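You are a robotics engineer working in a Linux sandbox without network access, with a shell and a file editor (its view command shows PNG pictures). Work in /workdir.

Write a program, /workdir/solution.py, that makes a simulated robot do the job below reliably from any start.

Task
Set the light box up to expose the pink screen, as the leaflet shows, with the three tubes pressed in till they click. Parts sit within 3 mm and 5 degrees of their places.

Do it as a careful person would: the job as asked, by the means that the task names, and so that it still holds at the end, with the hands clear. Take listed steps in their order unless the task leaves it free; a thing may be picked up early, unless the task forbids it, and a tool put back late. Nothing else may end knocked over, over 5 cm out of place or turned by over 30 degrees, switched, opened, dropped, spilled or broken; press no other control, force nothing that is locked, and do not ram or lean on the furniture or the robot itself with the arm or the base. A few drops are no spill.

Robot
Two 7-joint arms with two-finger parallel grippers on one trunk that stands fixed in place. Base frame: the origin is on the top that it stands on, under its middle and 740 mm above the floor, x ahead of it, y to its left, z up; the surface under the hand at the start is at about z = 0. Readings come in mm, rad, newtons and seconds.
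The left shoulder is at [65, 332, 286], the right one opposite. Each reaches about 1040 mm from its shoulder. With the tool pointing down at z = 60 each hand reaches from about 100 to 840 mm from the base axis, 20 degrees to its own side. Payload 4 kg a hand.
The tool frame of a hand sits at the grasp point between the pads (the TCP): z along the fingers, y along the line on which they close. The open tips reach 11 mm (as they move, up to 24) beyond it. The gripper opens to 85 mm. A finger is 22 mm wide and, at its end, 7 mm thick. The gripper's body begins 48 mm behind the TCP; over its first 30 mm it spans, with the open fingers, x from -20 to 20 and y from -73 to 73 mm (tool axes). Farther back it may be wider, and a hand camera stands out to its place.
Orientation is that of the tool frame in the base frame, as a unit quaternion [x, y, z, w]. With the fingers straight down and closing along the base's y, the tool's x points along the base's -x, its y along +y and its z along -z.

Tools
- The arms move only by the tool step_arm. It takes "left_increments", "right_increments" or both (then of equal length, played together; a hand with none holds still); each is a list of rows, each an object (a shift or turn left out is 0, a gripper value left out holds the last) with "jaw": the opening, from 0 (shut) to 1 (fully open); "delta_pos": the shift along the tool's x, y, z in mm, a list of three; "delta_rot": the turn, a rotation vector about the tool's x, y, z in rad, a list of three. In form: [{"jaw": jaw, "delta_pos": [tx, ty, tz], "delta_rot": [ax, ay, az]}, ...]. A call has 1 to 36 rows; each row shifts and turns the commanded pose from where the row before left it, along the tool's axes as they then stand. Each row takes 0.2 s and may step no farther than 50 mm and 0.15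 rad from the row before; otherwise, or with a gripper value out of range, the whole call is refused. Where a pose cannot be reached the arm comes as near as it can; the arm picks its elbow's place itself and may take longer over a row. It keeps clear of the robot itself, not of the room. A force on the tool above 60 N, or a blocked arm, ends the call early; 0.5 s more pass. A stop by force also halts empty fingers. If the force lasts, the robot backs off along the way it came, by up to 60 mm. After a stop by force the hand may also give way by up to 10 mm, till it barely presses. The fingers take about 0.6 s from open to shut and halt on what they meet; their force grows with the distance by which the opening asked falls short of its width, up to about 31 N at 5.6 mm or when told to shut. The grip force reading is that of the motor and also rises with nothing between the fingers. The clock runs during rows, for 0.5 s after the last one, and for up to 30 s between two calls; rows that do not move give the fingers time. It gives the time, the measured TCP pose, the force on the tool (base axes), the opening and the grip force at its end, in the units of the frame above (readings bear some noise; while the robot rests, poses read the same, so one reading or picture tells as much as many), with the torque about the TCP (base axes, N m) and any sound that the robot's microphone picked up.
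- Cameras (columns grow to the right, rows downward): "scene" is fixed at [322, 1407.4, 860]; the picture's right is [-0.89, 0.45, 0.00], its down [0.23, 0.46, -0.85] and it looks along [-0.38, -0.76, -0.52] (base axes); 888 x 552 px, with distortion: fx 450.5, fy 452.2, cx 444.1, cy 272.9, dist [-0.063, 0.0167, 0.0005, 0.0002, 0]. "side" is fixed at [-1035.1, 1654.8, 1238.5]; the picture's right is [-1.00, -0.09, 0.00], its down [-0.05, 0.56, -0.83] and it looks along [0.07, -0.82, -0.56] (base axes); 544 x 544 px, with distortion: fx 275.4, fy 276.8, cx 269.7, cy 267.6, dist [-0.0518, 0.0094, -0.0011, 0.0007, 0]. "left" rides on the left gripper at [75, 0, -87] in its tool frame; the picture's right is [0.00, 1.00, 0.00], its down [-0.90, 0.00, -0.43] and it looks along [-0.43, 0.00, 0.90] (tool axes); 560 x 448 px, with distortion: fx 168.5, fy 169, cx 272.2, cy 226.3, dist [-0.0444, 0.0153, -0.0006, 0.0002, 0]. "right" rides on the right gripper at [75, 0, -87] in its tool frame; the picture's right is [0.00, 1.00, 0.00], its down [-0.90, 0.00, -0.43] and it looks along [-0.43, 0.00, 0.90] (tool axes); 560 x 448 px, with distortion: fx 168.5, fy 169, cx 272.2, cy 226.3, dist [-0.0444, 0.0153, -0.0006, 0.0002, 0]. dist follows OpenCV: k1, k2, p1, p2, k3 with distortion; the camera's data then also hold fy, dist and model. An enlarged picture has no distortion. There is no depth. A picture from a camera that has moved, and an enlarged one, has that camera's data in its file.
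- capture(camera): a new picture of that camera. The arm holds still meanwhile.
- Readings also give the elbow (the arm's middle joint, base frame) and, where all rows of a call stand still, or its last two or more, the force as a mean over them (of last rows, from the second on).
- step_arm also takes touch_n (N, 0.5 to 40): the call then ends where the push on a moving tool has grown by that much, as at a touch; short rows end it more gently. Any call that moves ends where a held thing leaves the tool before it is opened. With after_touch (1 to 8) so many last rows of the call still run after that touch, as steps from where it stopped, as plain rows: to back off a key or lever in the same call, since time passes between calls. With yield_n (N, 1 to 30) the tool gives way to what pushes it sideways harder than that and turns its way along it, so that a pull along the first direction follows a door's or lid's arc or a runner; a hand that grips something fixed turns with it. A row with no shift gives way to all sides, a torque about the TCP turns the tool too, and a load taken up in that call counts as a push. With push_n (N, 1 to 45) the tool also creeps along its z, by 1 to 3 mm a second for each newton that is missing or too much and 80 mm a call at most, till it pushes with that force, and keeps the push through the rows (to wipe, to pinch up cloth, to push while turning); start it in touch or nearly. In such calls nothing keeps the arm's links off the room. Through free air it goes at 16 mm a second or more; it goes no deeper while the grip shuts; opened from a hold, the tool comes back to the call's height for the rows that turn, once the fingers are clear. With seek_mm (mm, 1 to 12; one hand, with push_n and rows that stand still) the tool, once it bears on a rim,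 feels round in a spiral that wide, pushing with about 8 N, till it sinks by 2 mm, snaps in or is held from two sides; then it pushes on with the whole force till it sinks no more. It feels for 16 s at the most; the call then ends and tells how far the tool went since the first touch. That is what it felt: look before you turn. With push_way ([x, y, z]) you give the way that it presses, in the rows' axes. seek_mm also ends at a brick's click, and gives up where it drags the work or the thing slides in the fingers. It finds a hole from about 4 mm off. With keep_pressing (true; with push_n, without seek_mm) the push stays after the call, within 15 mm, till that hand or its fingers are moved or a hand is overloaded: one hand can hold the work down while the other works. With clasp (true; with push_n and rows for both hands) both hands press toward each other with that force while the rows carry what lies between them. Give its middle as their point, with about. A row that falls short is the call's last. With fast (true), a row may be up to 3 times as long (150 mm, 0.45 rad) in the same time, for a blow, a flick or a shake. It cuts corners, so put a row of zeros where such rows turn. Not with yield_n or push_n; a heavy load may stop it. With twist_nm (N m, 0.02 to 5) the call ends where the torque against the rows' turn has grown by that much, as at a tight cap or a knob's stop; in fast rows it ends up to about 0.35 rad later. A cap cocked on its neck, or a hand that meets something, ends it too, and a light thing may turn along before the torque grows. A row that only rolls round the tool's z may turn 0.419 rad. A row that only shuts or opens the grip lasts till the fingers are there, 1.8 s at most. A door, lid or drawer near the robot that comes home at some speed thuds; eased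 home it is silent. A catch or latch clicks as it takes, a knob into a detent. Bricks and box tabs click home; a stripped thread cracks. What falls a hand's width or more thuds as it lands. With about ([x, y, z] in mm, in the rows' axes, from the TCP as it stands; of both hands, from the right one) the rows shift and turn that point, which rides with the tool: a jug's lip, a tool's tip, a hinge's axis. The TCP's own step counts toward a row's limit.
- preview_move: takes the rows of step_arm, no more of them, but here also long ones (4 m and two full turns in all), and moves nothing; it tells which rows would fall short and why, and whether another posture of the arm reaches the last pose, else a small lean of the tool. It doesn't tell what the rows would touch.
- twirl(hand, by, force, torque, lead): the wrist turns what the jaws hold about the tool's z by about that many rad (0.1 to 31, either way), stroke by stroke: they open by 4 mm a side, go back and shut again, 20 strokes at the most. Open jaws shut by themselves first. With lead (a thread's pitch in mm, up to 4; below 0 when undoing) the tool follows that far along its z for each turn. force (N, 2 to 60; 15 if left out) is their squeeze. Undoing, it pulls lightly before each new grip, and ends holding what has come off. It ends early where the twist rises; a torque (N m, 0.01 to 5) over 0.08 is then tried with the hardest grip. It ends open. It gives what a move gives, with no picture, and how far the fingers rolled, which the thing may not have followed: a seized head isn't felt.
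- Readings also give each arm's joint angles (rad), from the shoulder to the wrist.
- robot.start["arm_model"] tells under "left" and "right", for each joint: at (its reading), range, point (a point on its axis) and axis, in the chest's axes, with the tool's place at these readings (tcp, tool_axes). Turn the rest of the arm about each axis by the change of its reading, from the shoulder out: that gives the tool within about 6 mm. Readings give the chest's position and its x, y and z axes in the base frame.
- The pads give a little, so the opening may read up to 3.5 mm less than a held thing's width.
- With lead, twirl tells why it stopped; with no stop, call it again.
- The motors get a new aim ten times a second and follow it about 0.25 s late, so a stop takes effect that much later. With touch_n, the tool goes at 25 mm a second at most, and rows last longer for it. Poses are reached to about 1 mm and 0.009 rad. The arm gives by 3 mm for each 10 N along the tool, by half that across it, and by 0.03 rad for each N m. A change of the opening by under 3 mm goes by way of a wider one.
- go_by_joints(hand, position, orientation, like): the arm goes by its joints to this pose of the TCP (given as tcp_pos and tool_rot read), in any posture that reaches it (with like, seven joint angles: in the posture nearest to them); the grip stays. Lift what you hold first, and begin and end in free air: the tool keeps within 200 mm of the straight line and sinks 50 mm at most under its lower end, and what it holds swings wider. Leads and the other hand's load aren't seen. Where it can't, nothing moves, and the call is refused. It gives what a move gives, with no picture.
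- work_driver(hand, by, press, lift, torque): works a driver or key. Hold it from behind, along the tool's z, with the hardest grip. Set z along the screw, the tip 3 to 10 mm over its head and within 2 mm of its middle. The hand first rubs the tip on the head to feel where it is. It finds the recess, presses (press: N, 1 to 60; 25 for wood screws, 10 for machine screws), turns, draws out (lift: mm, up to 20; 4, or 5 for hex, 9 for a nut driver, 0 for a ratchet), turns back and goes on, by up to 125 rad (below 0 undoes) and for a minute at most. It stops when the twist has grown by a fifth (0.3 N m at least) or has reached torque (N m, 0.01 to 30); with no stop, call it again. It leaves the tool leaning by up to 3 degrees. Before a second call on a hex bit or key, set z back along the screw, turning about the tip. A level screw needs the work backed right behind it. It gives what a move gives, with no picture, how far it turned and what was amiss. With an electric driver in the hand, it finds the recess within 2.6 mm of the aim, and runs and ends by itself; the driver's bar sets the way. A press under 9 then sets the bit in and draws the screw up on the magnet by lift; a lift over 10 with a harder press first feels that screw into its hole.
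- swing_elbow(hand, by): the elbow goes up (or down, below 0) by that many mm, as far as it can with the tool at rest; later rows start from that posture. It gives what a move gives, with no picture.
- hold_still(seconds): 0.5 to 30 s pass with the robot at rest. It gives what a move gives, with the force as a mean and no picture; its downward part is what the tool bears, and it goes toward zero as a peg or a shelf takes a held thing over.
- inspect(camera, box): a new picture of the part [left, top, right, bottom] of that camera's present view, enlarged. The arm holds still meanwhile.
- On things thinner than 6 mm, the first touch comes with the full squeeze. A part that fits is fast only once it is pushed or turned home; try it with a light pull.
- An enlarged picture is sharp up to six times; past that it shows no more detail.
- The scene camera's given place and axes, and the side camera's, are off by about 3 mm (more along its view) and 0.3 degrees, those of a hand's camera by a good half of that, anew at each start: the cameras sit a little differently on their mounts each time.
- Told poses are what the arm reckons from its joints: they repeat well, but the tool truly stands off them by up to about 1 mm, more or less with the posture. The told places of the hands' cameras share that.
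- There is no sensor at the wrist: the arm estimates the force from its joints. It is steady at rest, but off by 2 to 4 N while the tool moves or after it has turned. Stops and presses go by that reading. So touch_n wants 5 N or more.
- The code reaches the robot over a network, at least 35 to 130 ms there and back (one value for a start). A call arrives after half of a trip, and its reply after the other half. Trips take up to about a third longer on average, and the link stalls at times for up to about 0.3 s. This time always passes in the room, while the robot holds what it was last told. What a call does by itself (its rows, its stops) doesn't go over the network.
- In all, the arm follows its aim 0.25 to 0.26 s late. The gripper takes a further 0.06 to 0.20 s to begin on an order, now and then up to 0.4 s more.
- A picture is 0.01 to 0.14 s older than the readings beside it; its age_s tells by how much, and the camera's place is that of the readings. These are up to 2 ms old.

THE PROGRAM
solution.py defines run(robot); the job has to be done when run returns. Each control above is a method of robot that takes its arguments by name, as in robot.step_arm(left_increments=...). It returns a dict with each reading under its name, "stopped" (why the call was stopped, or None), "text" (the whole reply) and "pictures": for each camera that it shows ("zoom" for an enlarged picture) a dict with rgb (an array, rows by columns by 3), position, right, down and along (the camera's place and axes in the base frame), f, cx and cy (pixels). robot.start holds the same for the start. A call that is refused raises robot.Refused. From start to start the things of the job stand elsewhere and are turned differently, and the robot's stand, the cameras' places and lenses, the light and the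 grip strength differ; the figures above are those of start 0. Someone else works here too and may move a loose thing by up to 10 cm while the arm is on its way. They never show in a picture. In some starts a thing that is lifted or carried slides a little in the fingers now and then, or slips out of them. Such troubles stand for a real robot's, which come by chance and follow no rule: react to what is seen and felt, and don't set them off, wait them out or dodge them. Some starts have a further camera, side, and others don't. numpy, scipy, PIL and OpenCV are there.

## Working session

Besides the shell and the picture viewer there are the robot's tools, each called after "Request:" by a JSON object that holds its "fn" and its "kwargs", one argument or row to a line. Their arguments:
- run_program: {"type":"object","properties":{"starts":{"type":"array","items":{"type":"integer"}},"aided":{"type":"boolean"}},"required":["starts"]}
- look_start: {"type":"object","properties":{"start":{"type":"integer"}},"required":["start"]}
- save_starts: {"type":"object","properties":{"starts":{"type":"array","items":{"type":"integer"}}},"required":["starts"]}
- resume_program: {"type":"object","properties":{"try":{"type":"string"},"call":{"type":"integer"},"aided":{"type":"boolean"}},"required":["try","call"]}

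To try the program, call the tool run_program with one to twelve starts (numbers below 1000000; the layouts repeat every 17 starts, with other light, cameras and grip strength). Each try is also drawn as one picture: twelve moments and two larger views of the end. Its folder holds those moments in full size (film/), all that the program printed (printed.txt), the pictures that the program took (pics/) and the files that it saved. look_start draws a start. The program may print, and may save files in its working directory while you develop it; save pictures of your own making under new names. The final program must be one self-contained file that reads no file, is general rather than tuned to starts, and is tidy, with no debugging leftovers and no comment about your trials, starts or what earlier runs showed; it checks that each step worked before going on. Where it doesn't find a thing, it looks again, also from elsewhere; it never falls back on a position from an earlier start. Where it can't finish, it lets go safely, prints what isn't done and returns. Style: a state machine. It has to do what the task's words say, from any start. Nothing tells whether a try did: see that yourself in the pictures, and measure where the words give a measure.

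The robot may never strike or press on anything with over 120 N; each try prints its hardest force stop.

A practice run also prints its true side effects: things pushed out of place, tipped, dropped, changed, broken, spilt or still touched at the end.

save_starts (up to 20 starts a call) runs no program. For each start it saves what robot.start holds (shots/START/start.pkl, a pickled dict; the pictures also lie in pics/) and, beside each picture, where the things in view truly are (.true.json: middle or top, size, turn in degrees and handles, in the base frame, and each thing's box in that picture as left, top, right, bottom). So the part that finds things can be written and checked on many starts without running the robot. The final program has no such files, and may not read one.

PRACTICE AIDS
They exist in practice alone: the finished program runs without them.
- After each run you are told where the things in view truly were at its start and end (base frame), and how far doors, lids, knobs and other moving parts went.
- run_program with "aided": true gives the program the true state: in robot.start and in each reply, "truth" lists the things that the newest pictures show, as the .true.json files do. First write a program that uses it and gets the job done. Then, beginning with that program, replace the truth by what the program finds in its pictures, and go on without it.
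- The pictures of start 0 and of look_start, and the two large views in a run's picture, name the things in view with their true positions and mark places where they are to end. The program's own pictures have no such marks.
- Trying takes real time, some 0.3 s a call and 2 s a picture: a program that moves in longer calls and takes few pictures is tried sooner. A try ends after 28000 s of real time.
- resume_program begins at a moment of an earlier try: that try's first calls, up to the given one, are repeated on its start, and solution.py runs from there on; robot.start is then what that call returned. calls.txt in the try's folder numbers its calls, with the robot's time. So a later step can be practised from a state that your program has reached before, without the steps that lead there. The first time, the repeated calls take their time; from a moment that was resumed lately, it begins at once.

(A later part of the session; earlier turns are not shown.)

```bash
cd /workdir && awk '/== sight_pins/{p=1} /== choose film/{if(p)exit} p' runs/032_start178/log.txt | cut -c1-200
```

```text
== sight_pins film glass cpu 33
  237.0 r step 6 [315.7, 63.2, 250.5] F[-0.4, -0.8, -1.9] w84.7 G0 q3=-0.2 q7=0.5 e668 
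  243.4 r go_b 0 [80.2, -545.1, 340.7] F[-0.4, 0.2, -1.2] w84.7 G0 q3=0.1 q7=1.5 e695 
  252.4 l go_b 0 [466.4, -84.7, 250.3] F[0.2, 0.4, -1.0] w85.1 G0 q3=-0.0 q7=-1.4 e609 
  253.2 l step 1 [467.0, -84.5, 229.9] F[-0.4, 0.2, -1.2] w85.1 G0 q3=-0.0 q7=-1.4 e605 
  256.2 l step 6 [436.4, -39.1, 149.8] F[1.1, 0.6, -2.7] w85.1 G0 q3=-0.0 q7=-1.4 e621 
   fit#54 sight_pins v[38, 39, 40, 41] light box [360.   65.5  -1.1] yaw -90.0 tilt 0.1 sc 0.67 d [-0.8 -1.1 -0. ] [-0.   0.1 -0. ]
   fit#55 held v[38, 39, 40, 41] pins [360.6  65.4  -1.2] yaw -90.0 tilt 0.1 sc 0.55 d [ 0.1  0.6 -0.1] [-0.  0.  0.]
   fit#56 held v[38, 39, 40, 41] pins [360.1  65.7  -1. ] yaw 90.0 tilt 0.1 sc 0.08 d [ 0.2 -0.1  0. ] [ 0.  0. -0.]
== approach film glass cpu 34
  259.0 l step 2J [436.3, -39.4, 149.5] F[-0.8, 1.0, -2.3] w53.2 G0 q3=-0.0 q7=-1.4 e620 
  260.6 l step 5 [435.4, -39.8, 249.7] F[1.6, -1.2, -2.3] w53.2 G0 q3=-0.0 q7=-1.4 e643 
  262.9 l go_b 0 [544.1, 207.2, 249.7] F[-1.6, -1.2, -2.1] w53.2 G0 q3=0.0 q7=-0.8 e656 
  264.3 l step 4 [544.5, 206.2, 157.2] F[-0.4, 1.1, -1.1] w53.2 G0 q3=0.0 q7=-0.8 e635 
   search#57 film glass v42-42:  [441.3 357.9   8.2] yaw -91.0 tilt 0.1 sc 0.92
  268.4 l step 6 [513.6, 251.6, 82.9] F[0.0, 0.2, -2.4] w53.2 G0 q3=0.0 q7=-0.7 e625 
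   search#58 film glass v43-44:  [441.2 357.9   9. ] yaw -91.0 tilt 0.0 sc 0.94
   search#59 film glass v42-44:  [441.2 357.8   8.6] yaw -91.0 tilt 0.1 sc 0.89
== grip film glass cpu 38
  273.8 l step 1 [513.8, 252.0, 69.4] F[1.0, -1.2, -1.4] w53.2 G0 q3=0.0 q7=-0.8 e619 
  276.5 l step 11 T6 [514.0, 251.3, 37.7] F[-1.3, 0.5, 1.2] w53.2 G0 q3=0.0 q7=-0.7 e602 
  277.9 l step 2J [514.1, 251.7, 37.6] F[-0.8, -0.1, -0.8] w36.9 G27 q3=0.0 q7=-0.7 e602 
  279.8 l step 7 [515.0, 251.5, 78.1] F[-1.1, 0.2, -4.0] w36.9 G27 q3=0.0 q7=-0.7 e622 
== carry film glass cpu 39
   fit#60 held v[45] film glass [440.5 356.3  46.8] yaw -90.5 tilt 1.0 sc 0.78 d [ 0.8 -0.9 -1.7] [-0.1 -0.9  0.2]
   fit#61 held v[45] film glass [439.9 355.9  46.3] yaw -90.6 tilt 1.0 sc 0.80 d [ 1.2 -1.4 -2.3] [-0.3 -0.8  0.2]
  285.5 l step 18 [435.3, -39.7, 115.3] F[0.1, 3.4, -3.5] w36.9 G27 q3=0.0 q7=-1.4 e607 
== align film glass cpu 39
   fit#62 held v[46] film glass [360.2  64.5  84.2] yaw -90.0 tilt 0.6 sc 0.81 d [ 0.5 -0.4 -1.5] [ 0.1 -0.6  0.2]
   fit#63 held v[46] film glass [359.8  64.3  83.8] yaw -90.0 tilt 0.5 sc 0.82 d [ 0.8 -0.8 -1.9] [-0.1 -0.5  0.1]
   fit#64 measure_base v[46] light box [360.1  66.2  -1.2] yaw -90.0 tilt 0.1 sc 0.59 d [-0.6  0.  -0.1] [-0.  0. -0.]
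  287.5 l step 1 [435.4, -39.0, 99.6] F[-2.4, 1.3, -5.1] w36.9 G27 q3=0.0 q7=-1.4 e600 
  288.2 l step 1 [435.5, -39.3, 98.3] F[-2.0, -0.2, -4.3] w36.9 G27 q3=0.0 q7=-1.4 e599 
   fit#65 held v[47, 48] film glass [359.3  65.4  68. ] yaw -89.9 tilt 0.2 sc 0.79 d [ 0.3 -0.4 -0.6] [-0.1 -0.1  0. ]
   fit#66 held v[47, 48] film glass [359.1  65.3  67.8] yaw -89.9 tilt 0.1 sc 0.79 d [ 0.4 -0.5 -0.7] [-0.1 -0.1 -0. ]
   fit#67 measure_base v[47, 48] light box [359.8  65.8  -1.1] yaw -89.9 tilt 0.3 sc 0.60 d [-0.2 -0.3 -0. ] [0.1 0.  0.1]
  290.3 l step 1 [435.1, -39.3, 99.4] F[-2.2, 1.8, -3.8] w36.9 G27 q3=0.0 q7=-1.4 e599 
== seat film glass cpu 39
  292.2 l step 8 T7 [435.3, -39.4, 85.7] F[-0.1, -2.2, -5.3] w36.9 G27 q3=0.0 q7=-1.4 e594 TOUCH
   fit#68 held v[49] film glass [359.5  64.7  54.7] yaw -89.9 tilt 0.6 sc 0.82 d [ 0.2 -0.2 -0.9] [ 0.3 -0.2  0.1]
   fit#69 held v[49] film glass [359.4  64.6  54.6] yaw -89.9 tilt 0.5 sc 0.82 d [ 0.3 -0.3 -1. ] [ 0.2 -0.1  0.1]
  294.9 l step 5 [435.2, -38.9, 110.1] F[1.4, -0.9, -5.8] w37.2 G28 q3=0.0 q7=-1.4 e603 
   misfit [0.9 3.8 0.5]
== align film glass cpu 39
   fit#70 held v[50] film glass [359.4  64.8  75.4] yaw -89.8 tilt 1.9 sc 0.78 d [ 0.9 -0.5 -3.5] [ 0.7 -1.4  0.3]
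   fit#71 held v[50] film glass [359.2  64.6  75.2] yaw -89.9 tilt 1.8 sc 0.79 d [ 1.1 -0.7 -3.7] [ 0.6 -1.4  0.2]
   fit#72 measure_base v[50] light box [359.5  65.5  -1.2] yaw -90.1 tilt 0.0 sc 0.63 d [-0.  -0.5 -0.1] [-0.1  0.  -0.1]
  296.9 l step 1 [435.4, -38.6, 99.5] F[0.7, -1.6, -4.9] w37.2 G27 q3=0.0 q7=-1.4 e593 
   fit#73 held v[51, 52] film glass [360.2  67.   69.4] yaw -90.2 tilt 0.3 sc 0.80 d [ 0.  -0.2 -0.1] [-0.1 -0.1  0.1]
   fit#74 held v[51, 52] film glass [360.2  66.9  69.3] yaw -90.2 tilt 0.3 sc 0.80 d [ 0.1 -0.2 -0.2] [-0.1 -0.1  0.1]
   fit#75 measure_base v[51, 52] light box [359.4  66.   -1.2] yaw -89.9 tilt 0.1 sc 0.62 d [-0.5 -0.7 -0.2] [-0.1 -0.1  0.1]
  298.9 l step 1 [435.8, -38.6, 98.1] F[1.3, -1.1, -4.0] w37.2 G27 q3=0.0 q7=-1.4 e593 
  299.7 l step 1 [436.0, -39.7, 99.2] F[1.2, -0.2, -2.7] w37.2 G27 q3=0.0 q7=-1.4 e592 
== seat film glass cpu 39
  301.3 l step 8 T7 [435.8, -39.4, 92.3] F[-1.4, 0.0, -3.6] w37.2 G27 q3=0.0 q7=-1.4 e589 TOUCH
   fit#76 held v[53] film glass [359.8  65.7  62.6] yaw -90.2 tilt 0.2 sc 0.82 d [ 0.1 -0.1 -0.1] [-0.1 -0.1  0.1]
   fit#77 held v[53] film glass [359.7  65.7  62.5] yaw -90.2 tilt 0.3 sc 0.82 d [ 0.1 -0.1 -0.1] [-0.1 -0.1  0.1]
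  303.6 l step 3 [435.6, -39.0, 109.0] F[-0.4, -0.5, -6.4] w37.2 G27 q3=0.0 q7=-1.4 e597 
   misfit [ 0.2 11.7  0.4]
== align film glass cpu 39
   fit#78 held v[54] film glass [360.   65.9  78.8] yaw -90.2 tilt 0.3 sc 0.78 d [-0.1  0.2  0.2] [ 0.1  0.1 -0. ]
   fit#79 held v[54] film glass [360.3  66.1  79.1] yaw -90.2 tilt 0.2 sc 0.78 d [-0.2  0.5  0.5] [0.2 0.  0. ]
   fit#80 measure_base v[54] light box [359.5  66.1  -1.2] yaw -89.9 tilt 0.1 sc 0.57 d [-0.6 -0.5 -0.1] [-0.1 -0.1  0.1]
  305.6 l step 1 [435.2, -39.6, 99.2] F[-0.1, 0.2, -4.2] w37.2 G27 q3=0.0 q7=-1.4 e593 
   fit#81 held v[55, 56] film glass [359.1  64.8  69.2] yaw -89.7 tilt 0.2 sc 0.80 d [ 0.1 -0.1 -0.1] [-0.1 -0.1  0. ]
   fit#82 held v[55, 56] film glass [359.1  64.8  69.2] yaw -89.7 tilt 0.2 sc 0.79 d [ 0.  -0.1 -0.1] [-0.1 -0.1  0. ]
   fit#83 measure_base v[55, 56] light box [359.5  65.9  -1.2] yaw -90.0 tilt 0.1 sc 0.62 d [-0.4 -0.5 -0.1] [-0.1 -0.   0.1]
  307.6 l step 1 [435.3, -39.7, 99.5] F[-0.3, 0.7, -4.1] w37.2 G27 q3=0.0 q7=-1.4 e593 
== seat film glass cpu 40
  310.1 l step 8 T7 [435.5, -40.2, 79.5] F[-0.5, -1.4, -1.5] w37.2 G26 q3=0.0 q7=-1.4 e583 TOUCH
   fit#84 held v[57] film glass [359.9  64.5  50.3] yaw -89.8 tilt 0.7 sc 0.82 d [ 0.2 -0.4  0.4] [-0.6 -0.2  0.1]
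   fit#85 held v[57] film glass [359.8  64.4  50.2] yaw -89.8 tilt 0.7 sc 0.82 d [ 0.3 -0.5  0.2] [-0.7 -0.3  0.2]
   misfit [1.  0.6 0.8]
== release film glass cpu 40
  312.4 l step 2J [435.6, -38.6, 79.6] F[-1.0, -1.0, -2.3] w46.4 G0 q3=0.1 q7=-1.4 e586 
== check film glass cpu 40
  313.7 l step 4 [435.4, -41.0, 103.6] F[0.1, -1.0, -2.0] w46.4 G0 q3=0.1 q7=-1.4 e595 
  314.7 l step 2 [435.8, -43.7, 149.6] F[-0.3, -2.2, -2.0] w46.4 G0 q3=0.1 q7=-1.4 e609 
  316.1 l step 2J [435.9, -43.8, 149.6] F[-1.2, -2.1, -1.9] w85.1 G0 q3=0.1 q7=-1.4 e609 
   fit#86 measure_base v[58, 59] light box [359.6  66.7  -1.6] yaw -89.8 tilt 0.5 sc 0.74 d [-1.2 -0.5 -0.5] [-0.6 -0.   0.2]
   fit#87 check v[58, 59] film glass [361.   65.6  51.7] yaw -89.7 tilt 0.2 sc 0.84 d [-1.1  1.1  1.4] [0.6 0.2 0.1]
   misfit [1.1 0.8 0.3]
```

```bash
cd /workdir && for f in runs/0{22,24,25,26,27,29,31,32}_start*/log.txt; do awk -v f=$f '/^== /{st=$2; pt=$3} /misfit/ && st=="seat"{gsub(/[\[\]]/," "); n[pt]++; if($3>=2.5) print f, pt, $2,$3,$4}' $f; done | sed 's/runs\///;s/\/log.txt//' | grep -v " tube " ; echo; for f in runs/0{22,24,25,26,27,29,31,32}_start*/log.txt; do awk -v f=$f '/^== /{st=$2; pt=$3} /misfit/ && st=="seat" && pt=="tube"{gsub(/[\[\]]/," "); if($3>=2.5) print f, pt, $2,$3,$4}' $f; done | sed 's/runs\///;s/\/log.txt//' | head -20; cat runs/0{22,24,25,26,27,29,31,32}_start*/printed.txt | grep -c "film glass is in place"; awk '/== grip film/{p=1} /== sight_pins/{n++} p&&n<4' runs/032_start70/log.txt | grep -v "go_b 0 \[[0-9.]*, [-0-9.]*, 2[89][0-9]\|board\|leaflet\|search#.* \(ring\|pad\|screen\|tube\|light\)" | head -60 | cut -c1-190
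```

```text
026_start28 film 0.9 4.3 0.4
026_start33 film 0.5 8.6 0.1
032_start178 film 0.9 3.8 0.5
032_start178 film 0.2 11.7 0.4

022_start15 tube 2.1 8.8 6.5
025_start20 tube 1.8 9.4 1.2
025_start20 tube 0.6 7.1 5.4
026_start23 tube 0.7 3. 2.2
026_start26 tube 1.6 4.3 0.4
027_start25 tube 1.2 3.3 2.5
029_start6 tube 1.8 7.6 7.7
40
== grip film glass cpu 39
  267.9 r step 1 [507.0, 46.8, 69.4] F[0.9, 0.7, 0.9] w53.1 G0 q3=-0.0 q7=-0.1 e555 
  268.7 r step 1 [505.5, 47.3, 69.2] F[0.4, -0.3, 0.7] w53.1 G0 q3=-0.0 q7=-0.1 e556 
  271.5 r step 11 T6 [505.5, 47.0, 37.5] F[0.6, 0.4, -3.8] w53.1 G0 q3=-0.0 q7=-0.1 e540 
  272.9 r step 2J [505.5, 46.9, 37.5] F[0.3, -1.2, -3.3] w36.9 G33 q3=-0.0 q7=-0.1 e541 
  274.9 r step 7 [505.4, 46.7, 77.7] F[-1.4, 1.2, -0.3] w0.0 G27 q3=-0.0 q7=-0.1 e560 
== carry film glass cpu 39
!! TROUBLE the film glass has left the fingers
== recover film glass cpu 39
  278.0 r step 4 [505.3, 46.9, 77.1] F[-1.1, 0.2, -1.0] w0.0 G26 q3=-0.0 q7=-0.1 e559 stopped in row 1 (right hand): the held thing left the tool; the commanded pose is now the measured one
!! TROUBLE stopped in row 1 (right hand): the held thing left the tool; the commanded pose is now the measured one
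== recover film glass cpu 39
  280.4 r step 2J [505.3, 47.0, 77.5] F[-2.1, 0.3, -0.5] w9.9 G0 q3=-0.0 q7=-0.1 e560 
  281.8 r step 4 [505.1, 46.5, 101.2] F[-1.2, 1.4, -4.3] w9.9 G0 q3=-0.0 q7=-0.1 e570 
  282.8 r step 2 [505.1, 46.2, 147.4] F[-0.7, 0.7, -2.4] w9.9 G0 q3=-0.0 q7=-0.1 e586 
== survey film glass cpu 39
  284.4 r step 5 [504.4, 46.4, 250.4] F[1.0, -0.5, -1.6] w9.9 G0 q3=-0.0 q7=-0.1 e609 
  286.0 r step 2J [505.0, 45.9, 250.1] F[0.3, -0.3, -2.7] w85.2 G0 q3=-0.0 q7=-0.1 e608 
  315.3 r go_b 0 [80.0, -544.6, 340.0] F[0.7, 1.2, -2.3] w85.2 G0 q3=0.1 q7=1.5 e696 
   search#62 film glass v46-53:  [435.2 153.3   8.9] yaw -90.7 tilt 0.5 sc 0.52
   search#63 film glass v46-53:  [435.2 153.3   9. ] yaw -90.7 tilt 0.5 sc 0.52
   BELIEF [([435.0, 153.0, 17.0], -91, 0, 0.52)]
== choose film glass cpu 71
   plan film glass [435.2 153.3   9. ] yaw -90.7 tilt 0.5 sc 0.52 left cost 0.0 at [-104.8   74.5    4.6] lean 0 open 52.8  [ 361.9 -135.1   52.2]
== sight_pins film glass cpu 71
  374.3 l go_b 0 [405.6, -75.0, 250.2] F[-0.9, 0.9, 0.2] w85.2 G0 q3=-0.0 q7=-0.3 e639 
  375.1 l step 1 [405.2, -74.5, 230.4] F[-0.5, 1.2, 0.2] w85.2 G0 q3=-0.0 q7=-0.3 e636 
  378.4 l step 6 [436.9, -29.2, 150.0] F[-1.7, 0.8, 0.9] w85.2 G0 q3=-0.0 q7=-0.2 e622 
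   fit#69 sight_pins v[54, 55, 56, 57] light box [ 360.2 -134.9   -0.8] yaw -89.7 tilt 0.4 sc 0.61 d [-0.4 -1.5 -1. ] [ 0.4 -0.2  0.2]
   fit#70 held v[54, 55, 56, 57] pins [ 360.5 -135.1   -0.7] yaw -89.6 tilt 0.4 sc 0.51 d [0.2 0.3 0.1] [-0.   0.   0.1]
   fit#71 held v[54, 55, 56, 57] pins [ 360.2 -134.9   -0.8] yaw 90.3 tilt 0.4 sc 0.01 d [-0.  0.  0.] [-0.  0. -0.]
== approach film glass cpu 72
  381.5 l step 2J [436.9, -29.2, 149.9] F[-1.1, 0.7, 0.4] w53.1 G0 q3=-0.0 q7=-0.2 e622 
  382.9 l step 4 [436.8, -28.8, 250.2] F[-0.1, 0.4, -1.3] w53.1 G0 q3=-0.0 q7=-0.2 e646 
  385.2 l go_b 0 [477.3, 214.0, 250.1] F[-1.3, 0.1, -0.2] w53.1 G0 q3=0.0 q7=0.4 e682 
  386.6 l step 4 [478.5, 212.5, 157.5] F[-1.5, 0.7, 0.1] w53.1 G0 q3=0.0 q7=0.4 e664 
   search#72 film glass v58-58:  [435.7 153.3   8.7] yaw -90.6 tilt 0.4 sc 0.65
  390.9 l step 6 [510.3, 257.0, 82.3] F[-1.1, 0.4, -1.0] w53.1 G0 q3=0.0 q7=0.5 e628 
   search#73 film glass v59-60:  [436.  153.2   9.2] yaw -90.7 tilt 0.2 sc 0.81
   search#74 film glass v58-60:  [435.9 153.3   8.9] yaw -90.6 tilt 0.2 sc 0.78
== grip film glass cpu 76
  396.5 l step 1 [511.4, 257.0, 69.2] F[-0.3, 2.0, 0.0] w53.1 G0 q3=0.0 q7=0.5 e620 
  399.3 l step 11 T6 [511.3, 257.4, 37.6] F[0.5, -1.7, 1.1] w53.1 G0 q3=0.0 q7=0.5 e604 
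  400.7 l step 2J [511.7, 256.9, 37.7] F[0.0, -1.5, 0.1] w36.9 G32 q3=0.0 q7=0.5 e603 
  403.3 l step 7 [512.2, 257.4, 77.9] F[-0.2, -0.9, -0.7] w0.0 G24 q3=0.0 q7=0.5 e623 stopped in row 7 (left hand): the held thing left the tool; the commanded pose is now the measured one
!! TROUBLE stopped in row 7 (left hand): the held thing left the tool; the commanded pose is now the measured one
== recover film glass cpu 76
  405.9 l step 4 [512.0, 257.3, 102.4] F[0.0, -0.8, -1.4] w0.0 G24 q3=0.0 q7=0.5 e634 
  406.9 l step 2 [512.1, 257.6, 148.4] F[-0.2, -1.2, -3.0] w0.0 G25 q3=0.0 q7=0.5 e651 
== survey film glass cpu 76
  408.5 l step 5 [511.8, 258.0, 250.3] F[-0.7, -1.6, -0.9] w0.0 G24 q3=-0.0 q7=0.5 e673 
  410.1 l step 2J [511.9, 258.0, 249.9] F[-1.0, -1.6, -0.3] w85.2 G0 q3=-0.0 q7=0.5 e673 
  438.2 l go_b 0 [79.9, 545.0, 340.2] F[-0.5, -1.4, -0.2] w85.2 G0 q3=0.1 q7=1.5 e695 
   search#77 film glass v61-68:  [436.8 153.9   8.2] yaw -90.9 tilt 0.0 sc 0.61
   search#78 film glass v61-68:  [436.7 153.9   8.5] yaw -90.9 tilt 0.5 sc 0.62
   BELIEF [([437.0, 154.0, 16.0], -91, 0, 0.62)]
== choose film glass cpu 109
   plan film glass [436.7 153.9   8.5] yaw -90.9 tilt 0.5 sc 0.62 left cost 0.9 at [104.8 -74.5   4.6] lean 0 open 52.8  [ 361.5 -135.2   51.6]
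== sight_pins film glass cpu 110
  499.2 r go_b 0 [79.9, -545.4, 340.2] F[1.2, -1.2, -3.7] w85.2 G0 q3=0.0 q7=1.5 e696 
```

```bash
cd /workdir; ls; ls src dev; wc -l src/*
```

```text
dev
pics
runs
shots
solution.py
src
start0
dev:
base.py
build.sh
bundle.py
cal1.py
collect_close.py
collect_survey.py
data.py
drops.py
ed.py
exp_glass.py
exp_reach.py
fing.pkl
fing.py
fing2.py
lib.py
mont.py
ortho.py
resume_world.py
resumed.py
show.py
slips.py
sol_016.py
sum.py
tail.py

src:
p1_geometry.py
p2_shapes.py
p3_vision.py
p3b_fallen.py
p4_planning.py
p5_arm.py
p6_job.py
   81 src/p1_geometry.py
  355 src/p2_shapes.py
  281 src/p3_vision.py
  109 src/p3b_fallen.py
  313 src/p4_planning.py
  153 src/p5_arm.py
  623 src/p6_job.py
 1915 total
```

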